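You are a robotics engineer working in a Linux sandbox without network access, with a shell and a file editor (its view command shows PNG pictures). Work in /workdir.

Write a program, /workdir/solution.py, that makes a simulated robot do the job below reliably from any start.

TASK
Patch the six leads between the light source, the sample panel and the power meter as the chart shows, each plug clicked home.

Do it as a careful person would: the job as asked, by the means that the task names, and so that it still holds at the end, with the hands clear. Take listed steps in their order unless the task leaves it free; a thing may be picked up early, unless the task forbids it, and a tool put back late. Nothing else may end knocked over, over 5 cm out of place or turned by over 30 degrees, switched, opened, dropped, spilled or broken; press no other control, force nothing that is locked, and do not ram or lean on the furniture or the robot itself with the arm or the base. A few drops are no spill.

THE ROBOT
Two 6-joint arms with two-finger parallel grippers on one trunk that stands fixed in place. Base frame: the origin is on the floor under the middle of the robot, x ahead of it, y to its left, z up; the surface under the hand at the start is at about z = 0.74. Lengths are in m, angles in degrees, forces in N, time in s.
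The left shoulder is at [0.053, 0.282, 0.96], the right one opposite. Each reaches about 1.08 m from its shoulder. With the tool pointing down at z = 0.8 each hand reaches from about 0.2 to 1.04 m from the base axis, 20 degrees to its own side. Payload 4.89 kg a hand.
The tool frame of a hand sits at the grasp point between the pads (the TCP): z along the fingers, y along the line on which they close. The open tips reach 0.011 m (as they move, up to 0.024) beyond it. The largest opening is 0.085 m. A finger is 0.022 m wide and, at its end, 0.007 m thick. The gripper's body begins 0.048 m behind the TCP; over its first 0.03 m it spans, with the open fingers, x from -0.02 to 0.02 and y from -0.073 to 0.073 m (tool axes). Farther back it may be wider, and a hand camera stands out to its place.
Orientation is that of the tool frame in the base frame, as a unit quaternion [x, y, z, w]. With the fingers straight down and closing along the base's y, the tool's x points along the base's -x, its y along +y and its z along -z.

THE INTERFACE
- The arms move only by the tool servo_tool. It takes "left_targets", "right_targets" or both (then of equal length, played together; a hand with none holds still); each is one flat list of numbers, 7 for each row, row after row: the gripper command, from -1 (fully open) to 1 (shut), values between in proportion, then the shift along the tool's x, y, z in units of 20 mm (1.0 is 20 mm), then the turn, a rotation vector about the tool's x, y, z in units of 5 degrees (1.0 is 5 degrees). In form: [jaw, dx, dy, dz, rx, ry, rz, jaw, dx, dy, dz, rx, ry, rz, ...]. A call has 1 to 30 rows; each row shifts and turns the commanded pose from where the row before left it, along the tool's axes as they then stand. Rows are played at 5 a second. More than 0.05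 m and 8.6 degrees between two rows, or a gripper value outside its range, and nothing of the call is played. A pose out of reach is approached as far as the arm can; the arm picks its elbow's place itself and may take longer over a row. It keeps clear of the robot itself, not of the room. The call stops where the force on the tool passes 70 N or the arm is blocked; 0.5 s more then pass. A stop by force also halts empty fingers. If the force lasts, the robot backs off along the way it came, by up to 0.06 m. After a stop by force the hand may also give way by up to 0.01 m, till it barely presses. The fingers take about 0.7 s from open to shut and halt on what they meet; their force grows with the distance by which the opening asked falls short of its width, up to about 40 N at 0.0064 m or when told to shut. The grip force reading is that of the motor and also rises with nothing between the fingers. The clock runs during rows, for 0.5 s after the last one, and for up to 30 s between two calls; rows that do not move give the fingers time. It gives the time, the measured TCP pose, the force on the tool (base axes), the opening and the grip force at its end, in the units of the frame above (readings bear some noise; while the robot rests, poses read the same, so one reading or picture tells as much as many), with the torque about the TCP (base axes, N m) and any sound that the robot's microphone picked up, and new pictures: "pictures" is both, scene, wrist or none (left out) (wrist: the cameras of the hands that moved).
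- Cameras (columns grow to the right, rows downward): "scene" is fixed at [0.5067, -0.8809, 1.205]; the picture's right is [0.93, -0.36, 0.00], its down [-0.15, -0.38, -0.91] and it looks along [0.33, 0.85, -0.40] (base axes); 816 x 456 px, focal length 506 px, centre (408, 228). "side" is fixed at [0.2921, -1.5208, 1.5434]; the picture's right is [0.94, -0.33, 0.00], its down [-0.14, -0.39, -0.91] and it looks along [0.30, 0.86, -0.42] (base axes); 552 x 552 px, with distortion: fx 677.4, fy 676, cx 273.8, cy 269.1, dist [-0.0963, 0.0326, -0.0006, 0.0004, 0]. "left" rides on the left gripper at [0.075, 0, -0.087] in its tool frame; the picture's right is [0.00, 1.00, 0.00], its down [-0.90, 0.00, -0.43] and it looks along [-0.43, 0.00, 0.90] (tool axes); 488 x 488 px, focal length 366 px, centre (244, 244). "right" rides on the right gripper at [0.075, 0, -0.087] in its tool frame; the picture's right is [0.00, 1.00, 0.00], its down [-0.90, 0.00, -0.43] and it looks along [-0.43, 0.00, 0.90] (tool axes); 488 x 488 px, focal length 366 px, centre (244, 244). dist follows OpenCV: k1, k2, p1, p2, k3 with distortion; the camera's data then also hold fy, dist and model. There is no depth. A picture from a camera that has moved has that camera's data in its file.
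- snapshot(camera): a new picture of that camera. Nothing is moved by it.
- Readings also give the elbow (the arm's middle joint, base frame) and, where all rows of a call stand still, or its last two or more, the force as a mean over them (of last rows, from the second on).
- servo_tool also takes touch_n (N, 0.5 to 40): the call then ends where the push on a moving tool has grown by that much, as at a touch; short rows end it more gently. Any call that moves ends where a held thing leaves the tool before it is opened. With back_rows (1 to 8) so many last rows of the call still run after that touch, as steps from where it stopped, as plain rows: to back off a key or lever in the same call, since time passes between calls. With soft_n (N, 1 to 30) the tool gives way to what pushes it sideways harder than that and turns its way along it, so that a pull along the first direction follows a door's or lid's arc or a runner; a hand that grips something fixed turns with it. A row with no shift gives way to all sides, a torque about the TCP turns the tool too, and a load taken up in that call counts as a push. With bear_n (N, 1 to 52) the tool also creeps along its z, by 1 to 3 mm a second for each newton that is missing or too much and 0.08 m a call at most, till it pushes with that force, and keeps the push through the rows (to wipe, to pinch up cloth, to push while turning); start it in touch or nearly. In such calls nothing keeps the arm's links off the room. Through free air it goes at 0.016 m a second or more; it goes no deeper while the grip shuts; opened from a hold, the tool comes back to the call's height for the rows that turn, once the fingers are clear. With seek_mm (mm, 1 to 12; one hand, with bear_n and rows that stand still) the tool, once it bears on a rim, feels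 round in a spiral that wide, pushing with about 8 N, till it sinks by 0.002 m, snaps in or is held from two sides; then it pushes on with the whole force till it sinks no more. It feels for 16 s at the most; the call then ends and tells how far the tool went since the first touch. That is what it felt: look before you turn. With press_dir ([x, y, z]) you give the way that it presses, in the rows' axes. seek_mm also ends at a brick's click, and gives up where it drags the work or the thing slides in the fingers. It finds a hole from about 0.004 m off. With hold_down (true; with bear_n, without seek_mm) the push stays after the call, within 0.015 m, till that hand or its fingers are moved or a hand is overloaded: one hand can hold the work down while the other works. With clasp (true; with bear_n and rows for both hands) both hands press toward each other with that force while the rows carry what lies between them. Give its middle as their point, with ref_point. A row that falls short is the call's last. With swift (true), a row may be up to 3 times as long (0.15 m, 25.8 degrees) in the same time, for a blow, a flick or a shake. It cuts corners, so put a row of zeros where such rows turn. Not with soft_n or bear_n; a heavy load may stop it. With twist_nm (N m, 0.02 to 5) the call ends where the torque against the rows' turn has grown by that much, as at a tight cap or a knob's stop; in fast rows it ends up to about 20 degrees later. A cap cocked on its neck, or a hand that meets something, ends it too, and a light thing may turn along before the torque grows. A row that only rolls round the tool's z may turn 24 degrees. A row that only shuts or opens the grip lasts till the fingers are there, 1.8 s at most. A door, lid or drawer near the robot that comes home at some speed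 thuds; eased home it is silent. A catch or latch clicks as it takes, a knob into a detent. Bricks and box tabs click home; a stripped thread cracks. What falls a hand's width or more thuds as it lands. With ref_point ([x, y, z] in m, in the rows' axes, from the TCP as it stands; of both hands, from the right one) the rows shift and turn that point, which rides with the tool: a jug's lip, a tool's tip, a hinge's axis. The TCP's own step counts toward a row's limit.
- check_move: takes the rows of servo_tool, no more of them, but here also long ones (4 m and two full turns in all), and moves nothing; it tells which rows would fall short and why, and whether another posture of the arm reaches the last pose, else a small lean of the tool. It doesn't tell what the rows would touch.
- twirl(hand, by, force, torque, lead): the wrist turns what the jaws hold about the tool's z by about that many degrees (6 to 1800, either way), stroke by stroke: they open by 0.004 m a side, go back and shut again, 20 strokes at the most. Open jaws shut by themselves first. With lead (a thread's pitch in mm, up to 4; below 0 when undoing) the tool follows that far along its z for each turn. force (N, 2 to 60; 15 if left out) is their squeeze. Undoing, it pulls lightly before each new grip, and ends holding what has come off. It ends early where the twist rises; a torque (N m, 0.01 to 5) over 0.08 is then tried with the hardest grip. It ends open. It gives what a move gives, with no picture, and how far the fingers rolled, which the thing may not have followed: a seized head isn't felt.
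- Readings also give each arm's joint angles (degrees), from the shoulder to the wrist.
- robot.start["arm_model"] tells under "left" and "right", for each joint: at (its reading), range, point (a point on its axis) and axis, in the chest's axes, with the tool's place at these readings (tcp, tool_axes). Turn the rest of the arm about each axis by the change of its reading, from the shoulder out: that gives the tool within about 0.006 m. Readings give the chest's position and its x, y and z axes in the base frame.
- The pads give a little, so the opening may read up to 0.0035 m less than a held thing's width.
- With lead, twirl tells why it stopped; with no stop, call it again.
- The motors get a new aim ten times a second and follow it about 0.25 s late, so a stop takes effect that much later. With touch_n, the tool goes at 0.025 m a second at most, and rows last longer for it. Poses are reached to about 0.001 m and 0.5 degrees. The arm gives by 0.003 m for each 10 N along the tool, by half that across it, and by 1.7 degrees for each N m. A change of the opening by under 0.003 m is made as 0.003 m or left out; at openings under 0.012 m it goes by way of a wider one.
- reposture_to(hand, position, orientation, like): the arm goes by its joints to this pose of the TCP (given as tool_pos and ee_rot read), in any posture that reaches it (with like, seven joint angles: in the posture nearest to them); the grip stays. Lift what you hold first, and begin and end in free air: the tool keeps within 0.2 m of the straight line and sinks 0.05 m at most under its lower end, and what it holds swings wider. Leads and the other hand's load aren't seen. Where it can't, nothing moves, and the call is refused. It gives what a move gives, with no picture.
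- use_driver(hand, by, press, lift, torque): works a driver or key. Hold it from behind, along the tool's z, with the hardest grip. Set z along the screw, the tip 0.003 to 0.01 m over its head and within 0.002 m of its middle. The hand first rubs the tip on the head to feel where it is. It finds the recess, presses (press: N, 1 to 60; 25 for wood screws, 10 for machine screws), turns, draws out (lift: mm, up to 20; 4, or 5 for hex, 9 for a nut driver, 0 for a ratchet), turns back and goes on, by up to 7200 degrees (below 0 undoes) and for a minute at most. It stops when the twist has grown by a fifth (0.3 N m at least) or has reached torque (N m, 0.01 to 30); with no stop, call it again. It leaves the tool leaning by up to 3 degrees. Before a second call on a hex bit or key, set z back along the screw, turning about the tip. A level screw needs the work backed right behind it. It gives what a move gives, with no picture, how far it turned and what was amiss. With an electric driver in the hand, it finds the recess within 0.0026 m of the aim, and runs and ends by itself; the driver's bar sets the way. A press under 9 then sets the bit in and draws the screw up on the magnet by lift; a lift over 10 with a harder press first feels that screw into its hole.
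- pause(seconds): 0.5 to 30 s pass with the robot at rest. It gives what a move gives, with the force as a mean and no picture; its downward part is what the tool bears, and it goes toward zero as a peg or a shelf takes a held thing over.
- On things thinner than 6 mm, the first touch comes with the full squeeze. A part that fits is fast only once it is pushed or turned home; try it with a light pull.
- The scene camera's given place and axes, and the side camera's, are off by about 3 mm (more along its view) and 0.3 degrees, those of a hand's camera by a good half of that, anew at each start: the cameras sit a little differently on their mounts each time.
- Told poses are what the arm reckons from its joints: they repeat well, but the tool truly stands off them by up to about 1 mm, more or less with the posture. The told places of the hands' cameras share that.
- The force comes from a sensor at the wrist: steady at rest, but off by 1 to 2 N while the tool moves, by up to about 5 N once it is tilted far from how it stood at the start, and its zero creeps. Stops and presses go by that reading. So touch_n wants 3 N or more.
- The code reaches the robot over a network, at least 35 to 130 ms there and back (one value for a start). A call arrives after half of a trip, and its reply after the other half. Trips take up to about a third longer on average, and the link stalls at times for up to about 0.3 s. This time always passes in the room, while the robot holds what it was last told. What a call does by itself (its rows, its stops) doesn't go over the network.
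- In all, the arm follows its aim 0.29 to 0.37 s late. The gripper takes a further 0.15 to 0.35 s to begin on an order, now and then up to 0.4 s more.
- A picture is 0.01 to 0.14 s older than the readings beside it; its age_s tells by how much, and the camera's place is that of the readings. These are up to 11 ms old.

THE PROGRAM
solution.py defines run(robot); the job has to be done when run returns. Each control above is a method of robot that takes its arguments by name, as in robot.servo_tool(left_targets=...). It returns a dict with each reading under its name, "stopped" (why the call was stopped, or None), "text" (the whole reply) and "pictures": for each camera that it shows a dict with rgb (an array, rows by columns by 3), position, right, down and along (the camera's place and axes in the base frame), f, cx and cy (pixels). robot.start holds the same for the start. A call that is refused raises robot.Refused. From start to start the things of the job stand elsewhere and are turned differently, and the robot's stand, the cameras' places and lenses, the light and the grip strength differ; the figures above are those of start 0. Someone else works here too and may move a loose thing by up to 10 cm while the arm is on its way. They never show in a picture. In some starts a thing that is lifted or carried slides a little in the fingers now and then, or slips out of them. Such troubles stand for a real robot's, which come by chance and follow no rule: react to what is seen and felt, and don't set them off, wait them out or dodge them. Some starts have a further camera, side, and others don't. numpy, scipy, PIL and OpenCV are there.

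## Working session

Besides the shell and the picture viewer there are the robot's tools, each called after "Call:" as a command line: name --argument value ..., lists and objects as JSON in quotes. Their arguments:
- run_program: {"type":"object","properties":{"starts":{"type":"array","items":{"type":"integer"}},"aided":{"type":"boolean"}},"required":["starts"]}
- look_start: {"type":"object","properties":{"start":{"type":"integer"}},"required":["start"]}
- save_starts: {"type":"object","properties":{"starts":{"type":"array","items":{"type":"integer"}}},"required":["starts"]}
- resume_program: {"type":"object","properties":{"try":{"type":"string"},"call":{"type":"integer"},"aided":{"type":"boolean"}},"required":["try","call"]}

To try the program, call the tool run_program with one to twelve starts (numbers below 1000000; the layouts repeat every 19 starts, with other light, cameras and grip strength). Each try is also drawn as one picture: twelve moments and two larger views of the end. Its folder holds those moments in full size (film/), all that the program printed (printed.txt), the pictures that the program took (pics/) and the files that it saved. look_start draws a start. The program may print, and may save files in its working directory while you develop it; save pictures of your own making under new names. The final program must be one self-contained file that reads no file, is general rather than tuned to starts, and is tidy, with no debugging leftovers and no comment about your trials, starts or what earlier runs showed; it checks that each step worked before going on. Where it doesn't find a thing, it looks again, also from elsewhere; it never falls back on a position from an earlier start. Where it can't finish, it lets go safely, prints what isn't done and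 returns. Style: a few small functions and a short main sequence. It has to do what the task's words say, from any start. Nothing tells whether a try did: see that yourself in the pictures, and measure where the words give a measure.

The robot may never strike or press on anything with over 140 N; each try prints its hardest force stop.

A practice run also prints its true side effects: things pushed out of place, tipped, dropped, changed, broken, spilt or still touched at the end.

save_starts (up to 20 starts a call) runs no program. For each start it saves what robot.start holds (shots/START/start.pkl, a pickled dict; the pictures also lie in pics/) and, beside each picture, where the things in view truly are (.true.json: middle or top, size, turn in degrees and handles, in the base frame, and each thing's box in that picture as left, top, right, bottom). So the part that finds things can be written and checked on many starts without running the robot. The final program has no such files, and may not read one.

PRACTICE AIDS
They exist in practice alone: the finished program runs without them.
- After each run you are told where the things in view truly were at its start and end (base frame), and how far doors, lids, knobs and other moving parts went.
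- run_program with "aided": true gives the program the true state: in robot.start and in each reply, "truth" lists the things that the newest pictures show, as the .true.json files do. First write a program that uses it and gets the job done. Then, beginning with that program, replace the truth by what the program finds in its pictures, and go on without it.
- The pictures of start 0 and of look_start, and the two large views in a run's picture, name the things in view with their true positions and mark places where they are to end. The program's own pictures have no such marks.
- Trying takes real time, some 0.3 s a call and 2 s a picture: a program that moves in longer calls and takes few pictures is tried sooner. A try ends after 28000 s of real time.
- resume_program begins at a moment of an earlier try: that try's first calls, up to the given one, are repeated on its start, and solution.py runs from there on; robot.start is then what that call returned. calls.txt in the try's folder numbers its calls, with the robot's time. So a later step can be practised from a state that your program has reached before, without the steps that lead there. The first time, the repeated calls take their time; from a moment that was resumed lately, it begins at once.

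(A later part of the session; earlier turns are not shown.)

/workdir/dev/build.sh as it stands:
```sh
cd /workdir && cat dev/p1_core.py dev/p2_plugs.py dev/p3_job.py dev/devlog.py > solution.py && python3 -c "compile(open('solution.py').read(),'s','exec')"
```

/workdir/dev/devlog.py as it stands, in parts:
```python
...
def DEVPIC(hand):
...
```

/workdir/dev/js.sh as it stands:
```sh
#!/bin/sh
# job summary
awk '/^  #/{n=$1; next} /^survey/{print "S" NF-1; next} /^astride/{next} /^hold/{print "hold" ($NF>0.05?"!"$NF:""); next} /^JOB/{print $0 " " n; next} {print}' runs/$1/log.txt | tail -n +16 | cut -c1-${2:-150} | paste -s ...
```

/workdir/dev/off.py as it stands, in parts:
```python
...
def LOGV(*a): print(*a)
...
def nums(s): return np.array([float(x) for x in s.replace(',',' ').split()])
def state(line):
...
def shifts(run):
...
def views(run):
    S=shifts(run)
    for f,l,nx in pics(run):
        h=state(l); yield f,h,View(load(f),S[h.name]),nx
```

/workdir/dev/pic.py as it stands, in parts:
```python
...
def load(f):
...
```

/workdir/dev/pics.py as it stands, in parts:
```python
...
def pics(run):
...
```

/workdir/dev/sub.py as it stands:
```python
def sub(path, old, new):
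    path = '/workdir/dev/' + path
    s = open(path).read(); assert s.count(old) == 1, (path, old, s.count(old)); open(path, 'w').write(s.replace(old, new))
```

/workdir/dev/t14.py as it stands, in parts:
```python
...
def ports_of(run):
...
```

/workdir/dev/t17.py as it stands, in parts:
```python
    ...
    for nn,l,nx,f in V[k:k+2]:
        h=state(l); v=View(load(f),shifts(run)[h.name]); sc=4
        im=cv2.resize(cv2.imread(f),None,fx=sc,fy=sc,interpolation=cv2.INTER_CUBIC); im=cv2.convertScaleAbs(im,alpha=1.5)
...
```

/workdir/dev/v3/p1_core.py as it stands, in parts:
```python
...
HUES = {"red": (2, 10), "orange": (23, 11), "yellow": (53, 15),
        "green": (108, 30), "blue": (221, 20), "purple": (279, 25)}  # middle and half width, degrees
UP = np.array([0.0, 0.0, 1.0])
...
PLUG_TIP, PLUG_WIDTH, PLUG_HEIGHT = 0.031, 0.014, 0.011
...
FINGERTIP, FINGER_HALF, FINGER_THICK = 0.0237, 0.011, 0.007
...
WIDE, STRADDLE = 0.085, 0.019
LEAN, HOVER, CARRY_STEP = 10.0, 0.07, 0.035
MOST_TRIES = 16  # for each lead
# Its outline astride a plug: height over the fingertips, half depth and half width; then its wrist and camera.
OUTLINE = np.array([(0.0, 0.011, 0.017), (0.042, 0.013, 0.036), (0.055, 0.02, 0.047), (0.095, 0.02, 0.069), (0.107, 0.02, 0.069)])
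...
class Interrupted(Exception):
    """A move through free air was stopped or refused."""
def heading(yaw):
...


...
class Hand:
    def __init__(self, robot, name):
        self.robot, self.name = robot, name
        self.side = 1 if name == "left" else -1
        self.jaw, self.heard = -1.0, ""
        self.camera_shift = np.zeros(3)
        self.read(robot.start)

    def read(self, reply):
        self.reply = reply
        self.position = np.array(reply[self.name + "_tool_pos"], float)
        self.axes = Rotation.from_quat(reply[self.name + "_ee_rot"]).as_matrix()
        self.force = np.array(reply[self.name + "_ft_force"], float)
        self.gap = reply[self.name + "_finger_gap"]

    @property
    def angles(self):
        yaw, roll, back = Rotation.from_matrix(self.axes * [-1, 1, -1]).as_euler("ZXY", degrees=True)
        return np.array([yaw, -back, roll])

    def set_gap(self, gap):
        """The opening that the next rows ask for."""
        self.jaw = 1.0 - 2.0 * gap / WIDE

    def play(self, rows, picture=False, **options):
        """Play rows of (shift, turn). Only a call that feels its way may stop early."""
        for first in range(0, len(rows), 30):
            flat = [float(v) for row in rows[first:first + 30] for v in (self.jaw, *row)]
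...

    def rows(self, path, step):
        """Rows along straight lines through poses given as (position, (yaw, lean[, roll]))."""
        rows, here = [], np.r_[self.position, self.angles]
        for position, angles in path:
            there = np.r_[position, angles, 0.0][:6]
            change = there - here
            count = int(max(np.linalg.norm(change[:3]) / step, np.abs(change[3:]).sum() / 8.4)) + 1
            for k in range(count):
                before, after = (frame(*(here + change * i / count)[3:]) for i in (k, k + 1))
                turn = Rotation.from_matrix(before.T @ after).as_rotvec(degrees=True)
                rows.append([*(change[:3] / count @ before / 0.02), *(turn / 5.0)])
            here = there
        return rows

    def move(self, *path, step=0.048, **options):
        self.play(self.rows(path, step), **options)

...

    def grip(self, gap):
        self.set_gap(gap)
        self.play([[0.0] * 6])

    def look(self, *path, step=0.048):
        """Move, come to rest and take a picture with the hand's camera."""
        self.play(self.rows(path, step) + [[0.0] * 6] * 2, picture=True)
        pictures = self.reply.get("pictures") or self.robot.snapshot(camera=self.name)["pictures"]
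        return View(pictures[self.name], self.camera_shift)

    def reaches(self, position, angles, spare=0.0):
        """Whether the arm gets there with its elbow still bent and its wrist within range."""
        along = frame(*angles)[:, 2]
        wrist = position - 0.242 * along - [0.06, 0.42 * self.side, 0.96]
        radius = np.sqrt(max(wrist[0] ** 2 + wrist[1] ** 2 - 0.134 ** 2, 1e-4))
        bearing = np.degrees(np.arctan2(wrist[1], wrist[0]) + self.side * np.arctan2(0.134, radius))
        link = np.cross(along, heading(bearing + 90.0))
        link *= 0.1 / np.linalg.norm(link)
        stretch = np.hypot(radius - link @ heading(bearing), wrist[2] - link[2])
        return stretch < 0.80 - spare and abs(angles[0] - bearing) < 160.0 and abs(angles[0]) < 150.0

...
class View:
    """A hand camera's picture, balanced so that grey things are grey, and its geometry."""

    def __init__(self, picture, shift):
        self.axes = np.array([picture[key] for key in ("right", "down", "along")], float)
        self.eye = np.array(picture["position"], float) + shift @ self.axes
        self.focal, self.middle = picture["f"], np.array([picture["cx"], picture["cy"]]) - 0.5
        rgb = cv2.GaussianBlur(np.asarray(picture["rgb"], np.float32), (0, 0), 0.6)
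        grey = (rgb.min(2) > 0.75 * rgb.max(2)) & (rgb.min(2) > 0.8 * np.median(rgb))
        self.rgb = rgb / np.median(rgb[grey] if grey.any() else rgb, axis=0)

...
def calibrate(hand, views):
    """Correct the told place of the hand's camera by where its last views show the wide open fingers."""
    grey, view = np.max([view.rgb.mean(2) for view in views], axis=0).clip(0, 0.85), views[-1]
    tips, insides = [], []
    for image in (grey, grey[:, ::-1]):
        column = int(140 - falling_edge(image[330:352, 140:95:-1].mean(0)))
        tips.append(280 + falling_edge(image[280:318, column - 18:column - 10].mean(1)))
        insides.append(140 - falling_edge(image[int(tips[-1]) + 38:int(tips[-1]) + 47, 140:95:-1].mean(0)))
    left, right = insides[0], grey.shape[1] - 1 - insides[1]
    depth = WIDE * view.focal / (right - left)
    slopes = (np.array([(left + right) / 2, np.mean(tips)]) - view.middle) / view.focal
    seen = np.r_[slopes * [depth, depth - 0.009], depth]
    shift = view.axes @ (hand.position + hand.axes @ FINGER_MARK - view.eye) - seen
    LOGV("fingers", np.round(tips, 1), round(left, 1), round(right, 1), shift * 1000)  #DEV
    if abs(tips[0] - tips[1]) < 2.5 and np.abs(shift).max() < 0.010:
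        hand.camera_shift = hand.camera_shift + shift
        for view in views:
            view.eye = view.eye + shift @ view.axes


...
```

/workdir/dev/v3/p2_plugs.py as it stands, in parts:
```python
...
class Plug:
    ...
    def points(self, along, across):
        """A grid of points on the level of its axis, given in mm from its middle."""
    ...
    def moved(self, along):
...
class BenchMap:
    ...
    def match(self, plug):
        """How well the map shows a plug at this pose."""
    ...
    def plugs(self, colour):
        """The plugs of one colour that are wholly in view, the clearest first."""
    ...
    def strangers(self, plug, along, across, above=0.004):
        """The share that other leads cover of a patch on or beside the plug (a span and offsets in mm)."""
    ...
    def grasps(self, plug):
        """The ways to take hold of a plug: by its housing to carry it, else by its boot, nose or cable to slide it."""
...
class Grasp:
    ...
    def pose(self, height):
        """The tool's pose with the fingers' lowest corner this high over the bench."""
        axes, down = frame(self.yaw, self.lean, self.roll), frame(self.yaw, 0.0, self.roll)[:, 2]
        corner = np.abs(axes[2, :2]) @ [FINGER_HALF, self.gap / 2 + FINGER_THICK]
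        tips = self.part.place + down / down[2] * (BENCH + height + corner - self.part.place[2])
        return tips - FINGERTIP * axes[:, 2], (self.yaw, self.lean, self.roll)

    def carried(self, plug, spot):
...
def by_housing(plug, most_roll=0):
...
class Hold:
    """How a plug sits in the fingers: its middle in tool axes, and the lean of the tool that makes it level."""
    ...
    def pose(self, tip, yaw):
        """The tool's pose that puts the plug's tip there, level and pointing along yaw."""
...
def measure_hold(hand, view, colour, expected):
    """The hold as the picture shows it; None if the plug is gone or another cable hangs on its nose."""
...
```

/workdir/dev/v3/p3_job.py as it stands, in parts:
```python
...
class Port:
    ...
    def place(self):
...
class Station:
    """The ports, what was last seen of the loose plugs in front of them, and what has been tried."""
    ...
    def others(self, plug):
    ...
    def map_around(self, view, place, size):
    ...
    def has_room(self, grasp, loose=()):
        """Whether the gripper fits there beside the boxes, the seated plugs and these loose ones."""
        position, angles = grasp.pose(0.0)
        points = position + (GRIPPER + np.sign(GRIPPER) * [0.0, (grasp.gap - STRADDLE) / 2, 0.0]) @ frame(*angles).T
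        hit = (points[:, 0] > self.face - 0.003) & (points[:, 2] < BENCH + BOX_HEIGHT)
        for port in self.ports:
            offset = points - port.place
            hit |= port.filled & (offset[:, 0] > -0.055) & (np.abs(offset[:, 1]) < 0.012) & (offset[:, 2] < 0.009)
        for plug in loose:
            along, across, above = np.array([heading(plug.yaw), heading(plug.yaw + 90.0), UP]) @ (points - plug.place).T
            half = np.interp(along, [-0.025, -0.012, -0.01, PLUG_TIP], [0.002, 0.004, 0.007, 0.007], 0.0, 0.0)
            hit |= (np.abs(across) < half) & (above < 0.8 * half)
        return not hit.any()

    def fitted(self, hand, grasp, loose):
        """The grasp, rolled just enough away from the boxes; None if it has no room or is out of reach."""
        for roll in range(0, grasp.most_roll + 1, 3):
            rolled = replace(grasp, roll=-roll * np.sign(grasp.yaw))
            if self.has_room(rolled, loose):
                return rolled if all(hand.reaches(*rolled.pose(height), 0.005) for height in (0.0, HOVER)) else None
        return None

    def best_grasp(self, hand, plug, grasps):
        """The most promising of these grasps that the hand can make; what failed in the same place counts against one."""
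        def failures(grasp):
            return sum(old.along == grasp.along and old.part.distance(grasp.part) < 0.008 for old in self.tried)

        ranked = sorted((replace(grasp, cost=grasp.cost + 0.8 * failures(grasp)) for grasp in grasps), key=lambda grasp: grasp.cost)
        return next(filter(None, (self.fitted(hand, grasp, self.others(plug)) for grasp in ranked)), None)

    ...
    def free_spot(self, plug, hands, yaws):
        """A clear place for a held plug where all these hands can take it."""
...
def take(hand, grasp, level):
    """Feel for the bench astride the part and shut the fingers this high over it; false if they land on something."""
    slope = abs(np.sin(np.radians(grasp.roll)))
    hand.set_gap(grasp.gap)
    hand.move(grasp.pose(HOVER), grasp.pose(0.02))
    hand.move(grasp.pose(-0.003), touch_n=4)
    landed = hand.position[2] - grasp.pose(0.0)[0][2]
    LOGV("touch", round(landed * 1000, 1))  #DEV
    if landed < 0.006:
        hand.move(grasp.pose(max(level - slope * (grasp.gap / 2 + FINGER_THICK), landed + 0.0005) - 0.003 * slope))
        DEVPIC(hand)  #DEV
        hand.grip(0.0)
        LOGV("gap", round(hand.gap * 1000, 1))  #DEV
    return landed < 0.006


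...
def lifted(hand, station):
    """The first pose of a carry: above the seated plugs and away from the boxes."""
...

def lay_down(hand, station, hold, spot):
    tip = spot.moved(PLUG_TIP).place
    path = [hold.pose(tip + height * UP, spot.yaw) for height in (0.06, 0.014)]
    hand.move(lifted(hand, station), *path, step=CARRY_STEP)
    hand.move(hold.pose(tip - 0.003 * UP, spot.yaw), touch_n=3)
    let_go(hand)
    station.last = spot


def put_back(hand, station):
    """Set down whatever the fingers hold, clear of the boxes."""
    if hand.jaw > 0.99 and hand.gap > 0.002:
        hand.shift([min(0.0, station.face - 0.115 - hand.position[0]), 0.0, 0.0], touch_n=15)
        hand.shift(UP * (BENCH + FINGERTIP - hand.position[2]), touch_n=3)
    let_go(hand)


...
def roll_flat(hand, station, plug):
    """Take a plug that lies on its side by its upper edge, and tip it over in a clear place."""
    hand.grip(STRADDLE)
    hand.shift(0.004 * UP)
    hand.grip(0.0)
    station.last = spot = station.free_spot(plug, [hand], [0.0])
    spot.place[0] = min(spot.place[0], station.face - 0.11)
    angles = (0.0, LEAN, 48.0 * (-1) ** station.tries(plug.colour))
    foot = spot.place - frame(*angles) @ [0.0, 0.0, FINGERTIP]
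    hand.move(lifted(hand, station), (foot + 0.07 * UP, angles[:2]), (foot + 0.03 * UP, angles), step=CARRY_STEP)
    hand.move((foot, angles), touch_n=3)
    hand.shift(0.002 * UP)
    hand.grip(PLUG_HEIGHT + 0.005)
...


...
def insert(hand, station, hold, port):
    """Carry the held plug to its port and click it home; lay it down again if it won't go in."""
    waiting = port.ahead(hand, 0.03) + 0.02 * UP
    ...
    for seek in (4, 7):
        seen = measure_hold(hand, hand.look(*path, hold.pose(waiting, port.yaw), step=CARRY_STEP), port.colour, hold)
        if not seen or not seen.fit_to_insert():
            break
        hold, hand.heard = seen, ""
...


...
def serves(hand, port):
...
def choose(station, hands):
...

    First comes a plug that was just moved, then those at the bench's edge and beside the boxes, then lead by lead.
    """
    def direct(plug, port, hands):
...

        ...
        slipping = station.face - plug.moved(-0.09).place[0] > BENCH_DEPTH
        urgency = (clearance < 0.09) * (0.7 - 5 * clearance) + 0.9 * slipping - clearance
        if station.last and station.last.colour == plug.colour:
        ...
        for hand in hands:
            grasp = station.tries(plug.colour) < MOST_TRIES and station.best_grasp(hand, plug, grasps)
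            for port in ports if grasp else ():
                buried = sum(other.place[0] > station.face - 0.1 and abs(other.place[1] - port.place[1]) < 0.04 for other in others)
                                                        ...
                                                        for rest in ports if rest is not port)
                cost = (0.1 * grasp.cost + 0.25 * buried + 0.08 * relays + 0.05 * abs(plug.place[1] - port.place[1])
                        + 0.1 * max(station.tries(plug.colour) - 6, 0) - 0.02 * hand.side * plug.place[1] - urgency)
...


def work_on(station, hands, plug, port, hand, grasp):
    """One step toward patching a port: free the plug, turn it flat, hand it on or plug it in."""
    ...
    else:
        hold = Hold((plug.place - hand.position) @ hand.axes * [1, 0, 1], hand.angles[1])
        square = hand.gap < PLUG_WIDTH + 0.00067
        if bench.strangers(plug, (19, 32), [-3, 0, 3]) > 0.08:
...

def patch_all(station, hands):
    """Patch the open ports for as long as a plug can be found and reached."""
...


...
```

```bash
cd /workdir/dev; python3 - <<'EOF'
from sub import sub
# camera place from the tool pose
sub('p1_core.py', '''        self.camera_shift = np.zeros(3)
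        self.read(robot.start)
''', '''        self.read(robot.start)
        self.camera = (robot.start["pictures"][name]["position"] - self.position) @ self.axes  # in tool axes
''')
sub('p1_core.py', "return View(pictures[self.name], self.camera_shift)", "return View(pictures[self.name], self.position + self.axes @ self.camera)")
sub('p1_core.py', '''    def __init__(self, picture, shift):
        self.axes = np.array([picture[key] for key in ("right", "down", "along")], float)
        self.eye = np.array(picture["position"], float) + shift @ self.axes
''', '''    def __init__(self, picture, eye):
        self.eye, self.axes = eye, np.array([picture[key] for key in ("right", "down", "along")], float)
''')
sub('p1_core.py', "        hand.camera_shift = hand.camera_shift + shift\n", "        hand.camera = hand.camera + shift @ view.axes @ hand.axes\n")
sub('p1_core.py', '''"insides[1]"''' if False else '''shift * 1000)  #DEV''', '''(hand.camera + shift @ view.axes @ hand.axes) * 1000)  #DEV''')
sub('p1_core.py', "LEAN, HOVER, CARRY_STEP = 10.0, 0.07, 0.035\nMOST_TRIES = 16  # for each lead\n", "LEAN, HOVER = 10.0, 0.07\nSNAG = 8.0  # N: a cable that pulls this hard is caught somewhere\nMOST_TRIES = 24  # for each lead\n")
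sub('p1_core.py', '''    def grip(self, gap):''', '''    def carry(self, *path):
        """Move with a held plug, no farther than its cable lets it go."""
        self.move(*path, step=0.035, touch_n=SNAG)
        if self.reply["stopped"]:
            raise Interrupted(self.reply["stopped"])

    def grip(self, gap):''')
sub('p1_core.py', '''    def look(self, *path, step=0.048):
        """Move, come to rest and take a picture with the hand's camera."""
        self.play(self.rows(path, step) + [[0.0] * 6] * 2, picture=True)
''', '''    def look(self, *path):
        """Move, come to rest and take a picture with the hand's camera."""
        self.play(self.rows(path) + [[0.0] * 6] * 2, picture=True)
''')
sub('p1_core.py', "def rows(self, path, step):", "def rows(self, path, step=STEP):")
sub('p1_core.py', "def move(self, *path, step=0.048, **options):", "def move(self, *path, step=STEP, **options):")
sub('p1_core.py', "LEAN, HOVER = 10.0, 0.07\n", "LEAN, HOVER, STEP = 10.0, 0.07, 0.048\n")
sub('p1_core.py', '''    def set_gap(self, gap):''', '''    @property
    def holds(self):
        return self.jaw > 0.99 and self.gap > 0.001

    def set_gap(self, gap):''')
# aim of rolled grasps
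sub('p2_plugs.py', '''        return tips - FINGERTIP * axes[:, 2], (self.yaw, self.lean, self.roll)
''', '''        tips[:2] += 0.002 * down[:2]  # rolled, the lower finger is to meet the part first
        return tips - FINGERTIP * axes[:, 2], (self.yaw, self.lean, self.roll)
''')
sub('p3_job.py', "hit = (points[:, 0] > self.face - 0.003)", "hit = (points[:, 0] > self.face - 0.0015)")
sub('p3_job.py', '''    def fitted(self, hand, grasp, loose):''', '''    def fitted(self, hand, grasp, loose, spare):''')
sub('p3_job.py', "hand.reaches(*rolled.pose(height), 0.005)", "hand.reaches(*rolled.pose(height), spare)")
sub('p3_job.py', "def best_grasp(self, hand, plug, grasps):", "def best_grasp(self, hand, plug, grasps, spare=0.0):")
sub('p3_job.py', "self.fitted(hand, grasp, self.others(plug))", "self.fitted(hand, grasp, self.others(plug), spare)")
sub('p3_job.py', "station.best_grasp(hand, plug, grasps)\n", "station.best_grasp(hand, plug, grasps, spare=0.007)\n")
sub('p1_core.py', "abs(angles[0] - bearing) < 160.0 and abs(angles[0]) < 150.0", "max(abs(angles[0] - bearing) - 10.0, abs(angles[0])) < 153.0 - 500.0 * spare")
sub('p3_job.py', '''    hand.move(grasp.pose(HOVER), grasp.pose(0.02))
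    hand.move(grasp.pose(-0.003), touch_n=4)
''', '''    hand.move(grasp.pose(HOVER), grasp.pose(HOVER if grasp.roll else 0.02))
    hand.move(grasp.pose(-0.003), touch_n=4)
''')
sub('p3_job.py', "        DEVPIC(hand)  #DEV\n", "        grasp.roll and DEVPIC(hand)  #DEV\n")
sub('p3_job.py', "    return landed < 0.006\n", "    return hand.holds\n")
sub('p3_job.py', "false if they land on something.", "whether they hold it then.")
sub('p3_job.py', "    hand.move(lifted(hand, station), *path, step=CARRY_STEP)\n", "    hand.carry(lifted(hand, station), *path)\n")
sub('p3_job.py', "    if hand.jaw > 0.99 and hand.gap > 0.002:\n", "    if hand.holds:\n")
sub('p3_job.py', "hand.move(lifted(hand, station), (foot + 0.07 * UP, angles[:2]), (foot + 0.03 * UP, angles), step=CARRY_STEP)", "hand.carry(lifted(hand, station), (foot + 0.07 * UP, angles[:2]), (foot + 0.03 * UP, angles))")
sub('p3_job.py', '''        seen = measure_hold(hand, hand.look(*path, hold.pose(waiting, port.yaw), step=CARRY_STEP), port.colour, hold)
''', '''        hand.carry(*path, hold.pose(waiting, port.yaw))
        seen = measure_hold(hand, hand.look(), port.colour, hold)
''')
sub('p3_job.py', '''def lay_down(hand''', '''def pull_clear(hand, station, bench, plug):
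    """Draw the held plug out from under cables that lie over its nose or its boot."""
    start, forward, ahead = hand.position, heading(plug.yaw), by_housing(plug.moved(0.05))
    if bench.strangers(plug, (19, 29), [-2, 0, 2]) > 0.08:
        LOGV("back out")  #DEV
        hand.carry((start + 0.002 * UP - 0.033 * forward, hand.angles))
    if (bench.strangers(plug, (-60, -7), [-2, 0, 2]) > 0.025 and ahead.part.place[0] < station.face - 0.06
            and station.has_room(ahead) and hand.reaches(*ahead.pose(0.0))):
        LOGV("draw on")  #DEV
        hand.carry((hand.position + 0.01 * UP, hand.angles), (start + 0.012 * UP + 0.05 * forward, hand.angles))


def lay_down(hand''')
sub('p3_job.py', "0.9 * slipping - clearance", "0.9 * slipping + clearance")
sub('p3_job.py', "cost = (0.1 * grasp.cost + 0.25", "cost = (0.1 * grasp.cost + 0.08 * bool(grasp.along) + 0.25")
sub('p3_job.py', "then those at the bench's edge and beside the boxes, then lead by lead.", "then those at the bench's edge and beside the boxes, then lead by lead\n    from the front, since the loop of a lead sweeps over what lies before it.")
s=open('p3_job.py').read()
a=s.index("    else:\n        hold = Hold((plug.place"); b=s.index("def patch_all")
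s=s[:a]+'''    else:
        deliver(hand, hands, station, bench, plug, port, square=not grasp.roll and hand.gap < PLUG_WIDTH + 0.00067)


'''+s[b:]
s=s.replace('''def work_on(station''','''def deliver(hand, hands, station, bench, plug, port, square):
    """Plug in the plug just taken, or lay it where it can be taken better; take it back if its cable catches."""
    hold = Hold((plug.place - hand.position) @ hand.axes * [1, 0, 1], hand.angles[1])
    try:
        pull_clear(hand, station, bench, plug)
        if square and serves(hand, port):
            insert(hand, station, hold, port)
            station.last = station.last or replace(plug, place=port.place)
        else:
            LOGV("relay")  #DEV
            takers = [hand] if serves(hand, port) else hands
            lay_down(hand, station, hold, station.free_spot(plug, takers, [plug.yaw, plug.yaw / 2, 0.0]))
    except Interrupted as trouble:
        LOGV("snag", trouble)  #DEV
        if not hand.holds:
            raise
        lay_down(hand, station, hold, station.free_spot(plug, [hand], [plug.yaw]))


def work_on(station''')
open('p3_job.py','w').write(s)
sub('off.py','''    return {n:nums(re.findall(r'\\[(.*?)\\]',l)[-1])/1000 for n,l in zip(('left','right'),L)}
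''','''    S={n:nums(re.findall(r'\\[(.*?)\\]',l)[-1])/1000 for n,l in zip(('left','right'),L)}
    if int(run[:3])<14:
        P=pics(run)
        for n,k in (('left',2),('right',5)):
            h=state(P[k][1]); p=load(P[k][0]); S[n]=(np.array(p['position'])+S[n]@np.array([p[q] for q in ('right','down','along')])-h.position)@h.axes
    return S
''')
sub('off.py',"View(load(f),S[h.name])","View(load(f),h.position+h.axes@S[h.name])")
sub('t17.py',"View(load(f),shifts(run)[h.name])","View(load(f),h.position+h.axes@shifts(run)[h.name])")
EOF
cd ..; grep -n "CARRY_STEP" dev/p*_*.py; sh dev/build.sh;  python3 dev/t14.py 013_start17 013_start12 013_start2 | sed 's/np.float[0-9]*//g'
cat > dev/t18.py <<'EOF'
exec(open('/workdir/dev/t14.py').read().split("if __name__")[0])
hands={n:Hand(Rb,n) for n in ('left','right')}
for spec in sys.argv[1:]:
    run,n=spec.split(':'); S=Station(ports_of(run))
    for (f,h,v,nx),(f,l,_) in zip(views(run),pics(run)):
        if int(l.split()[0][1:])>=int(n) and nx[0].startswith('close'):
            m=re.match(r'close \((.*?),(.*?),(.*?),',nx[0]); P=np.array([float(m[1]),float(m[2]),.7455])
            b=S.map_around(v,P,.08); ps=[p for c in HUES for p in b.plugs(c) if np.linalg.norm(p.place-P)<.01]; p=ps[0]
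            print(spec,nx[0],p.place,round(p.yaw,1),'nose %.3f boot %.3f'%(b.strangers(p,(19,29),[-2,0,2]),b.strangers(p,(-60,-7),[-2,0,2])),[(g and (g.along,float(g.roll))) for g in (S.fitted(hands[h.name],g,[],0) for g in b.grasps(p)[:3])]); break
EOF
python3 dev/t18.py 013_start17:11 013_start12:11 013_start2:121 013_start3:170 013_start10:165 013_start12:148 013_start12:205 013_start17:212 013_start17:265 013_start3:213 013_start3:246 013_start6:111 013_start6:178
```

```text
013_start17 12 0.76
   orange [ 0.8813 -0.2846] 105 [None, (0.031, (24.0), (0.6))]
   purple [ 0.8432 -0.1385] -61 [(-0.076, (-0.0), (3.08)), (0.0, (3.0), (0.0))]
   purple [ 0.8381 -0.0666] -61 [(0.0, (-0.0), (0.0)), (0.0, (-0.0), (0.0))]
   orange [ 0.8368 -0.2285] 104 [None, (0.0, (-9.0), (0.0))]
   red [ 0.7838 -0.0465] -105 [(0.0, (-0.0), (0.0)), (0.0, (-0.0), (0.0))]
  -> purple [ 0.8381 -0.0666  0.7455] C left 0.0 -0.0 0.31
013_start12 12 0.72
   orange [ 0.876  -0.2884] 93 [None, (-0.024, (24.0), (0.5))]
   orange [ 0.843  -0.2248] 93 [None, (0.0, (-9.0), (0.0))]
   purple [ 0.8011 -0.0834] -111 [(0.0, (-0.0), (0.0)), (0.0, (-0.0), (0.0))]
   red [0.7748 0.0096] -65 [(0.0, (-0.0), (0.0)), (0.0, (-0.0), (0.0))]
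   red [0.7732 0.0814] -64 [(0.0, (-0.0), (0.0)), (0.0, (-0.0), (0.0))]
  -> orange [ 0.876  -0.2884  0.7455] 1 IN right -0.024 24.0 0.31
013_start2 12 0.73
   orange [ 0.8209 -0.2116] 58 [None, (-0.024, (-15.0), (0.5))]
   orange [ 0.81   -0.2832] 59 [None, (0.0, (-12.0), (0.0))]
   purple [ 0.771  -0.0549] -98 [(0.0, (-0.0), (0.0)), (0.0, (-0.0), (0.0))]
   red [0.7495 0.1025] -92 [(0.0, (-0.0), (0.0)), (0.0, (-0.0), (0.0))]
   purple [ 0.7322 -0.1158] -97 [(0.0, (-0.0), (0.0)), (0.0, (-0.0), (0.0))]
  -> orange [ 0.81   -0.2832  0.7455] 1 IN right 0.0 -12.0 0.36
013_start17:11 close (0.8807,-0.2847,103.7,1.58,False) [ 0.8826 -0.2848  0.7455] 103.9 nose 0.000 boot 0.000 [None, None, (0.031, 24.0)]
013_start12:11 close (0.8795,-0.2879,92.6,1.56,False) [ 0.8776 -0.2884  0.7455] 92.9 nose 0.000 boot 0.000 [None, (-0.024, 24.0), (0.031, 24.0)]
013_start2:121 close (0.7330,-0.1147,-87.6,1.65,False) [ 0.7302 -0.115   0.7455] -87.6 nose 0.000 boot 0.044 [(0.0, -0.0), (-0.024, -0.0), (0.031, -0.0)]
013_start3:170 close (0.7344,-0.0178,-87.7,1.62,False) [ 0.7365 -0.0187  0.7455] -87.4 nose 0.001 boot 0.007 [(0.0, -0.0), (-0.024, -0.0), (0.031, -0.0)]
013_start10:165 close (0.6700,-0.1602,75.9,1.64,False) [ 0.6708 -0.1614  0.7455] 75.9 nose 0.014 boot 0.000 [(0.0, 0.0), (-0.024, 0.0), (0.031, 0.0)]
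013_start12:148 close (0.7738,0.0085,-41.0,1.49,False) [0.773  0.0075 0.7455] -41.6 nose 0.535 boot 0.000 [(0.0, -0.0), (-0.024, -0.0), (0.031, -0.0)]
013_start12:205 close (0.7181,-0.2086,-10.9,1.43,False) [ 0.718  -0.2085  0.7455] -10.7 nose 0.026 boot 0.081 [(0.0, -0.0), (-0.024, -0.0), None]
013_start17:212 close (0.7109,-0.3245,67.9,1.51,False) [ 0.7114 -0.325   0.7455] 67.9 nose 0.030 boot 0.067 [(0.0, 0.0), (-0.024, 0.0), (0.031, 0.0)]
013_start17:265 close (0.6890,-0.2632,78.3,1.51,False) [ 0.6895 -0.2639  0.7455] 78.1 nose 0.466 boot 0.000 [(0.0, 0.0), (-0.024, 0.0), (0.031, 0.0)]
013_start3:213 close (0.6830,0.0186,-86.8,1.55,False) [0.6851 0.0179 0.7455] -86.6 nose 0.008 boot 0.000 [(0.0, -0.0), (-0.024, -0.0), (0.031, -0.0)]
013_start3:246 close (0.6605,-0.2694,66.9,1.66,False) [ 0.6597 -0.2708  0.7455] 66.9 nose 0.012 boot 0.000 [(0.0, 0.0), (-0.024, 0.0), (0.031, 0.0)]
013_start6:111 close (0.7575,-0.0888,-101.3,1.62,False) [ 0.7544 -0.0888  0.7455] -101.3 nose 0.089 boot 0.000 [(0.0, -0.0), (-0.024, 0.0), (0.031, 0.0)]
013_start6:178 close (0.6886,-0.0323,-84.4,1.41,False) [ 0.6858 -0.0327  0.7455] -84.4 nose 0.578 boot 0.002 [(0.0, -0.0), (-0.024, -0.0), (0.031, -0.0)]
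```

```bash
cd /workdir/dev; python3 - <<'EOF'
from sub import sub
sub('p3_job.py', "(clearance < 0.09) * (0.7 - 5 * clearance)", "(clearance < 0.09) * (1.0 - 9 * clearance)")
sub('p3_job.py', "0.9 * slipping + clearance", "0.8 * slipping + clearance")
EOF
cd ..; sh dev/build.sh;  python3 dev/t14.py 013_start17 013_start3 013_start2 | grep -- "->"; cat > dev/jx.sh <<'EOF'
#!/bin/sh
# only the jobs that were not plain, for each run
for r in "$@"; do echo "== $r: $(grep -c ^JOB runs/$r/log.txt) jobs, max carry force $(grep "'touch_n': 8.0" runs/$r/log.txt | python3 -c "
import sys,re,numpy as np
print(round(max([0]+[np.linalg.norm(np.array(re.search(r'f=\[(.*?)\]',l)[1].split(),float)) for l in sys.stdin]),1))")"
sh dev/js.sh $r 70 | sed -E 's/inspect [A-Z0-9 ]{1,5} (1.0|0.9[0-9]*) (1.0|0.9[0-9]*) ?//g; s/close \([-0-9.,]*,1\.[3-9][0-9]*,\) //; s/touch -?[0-3]\.[0-9] gap 14.[2-5] //; s/hold fed [3-7].[0-9] pushed [A-Z0-9 ]* snap [0-9.]*/OK/; s/^JOB //' | grep -v -E "^[a-z]+ [A-Z0-9 ]+ (left|right) #[0-9]+ (back out |draw on )*(OK|relay) ?(S[0-9]+)? ?$|^S12 $"; done
EOF
```

```text
  -> orange [ 0.8813 -0.2846  0.7455] B right 0.031 24.0 0.35
  -> yellow [0.6278 0.0299 0.7455] A left 0.0 -0.0 0.26
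  -> orange [ 0.81   -0.2832  0.7455] 1 IN right 0.0 -12.0 0.28
```

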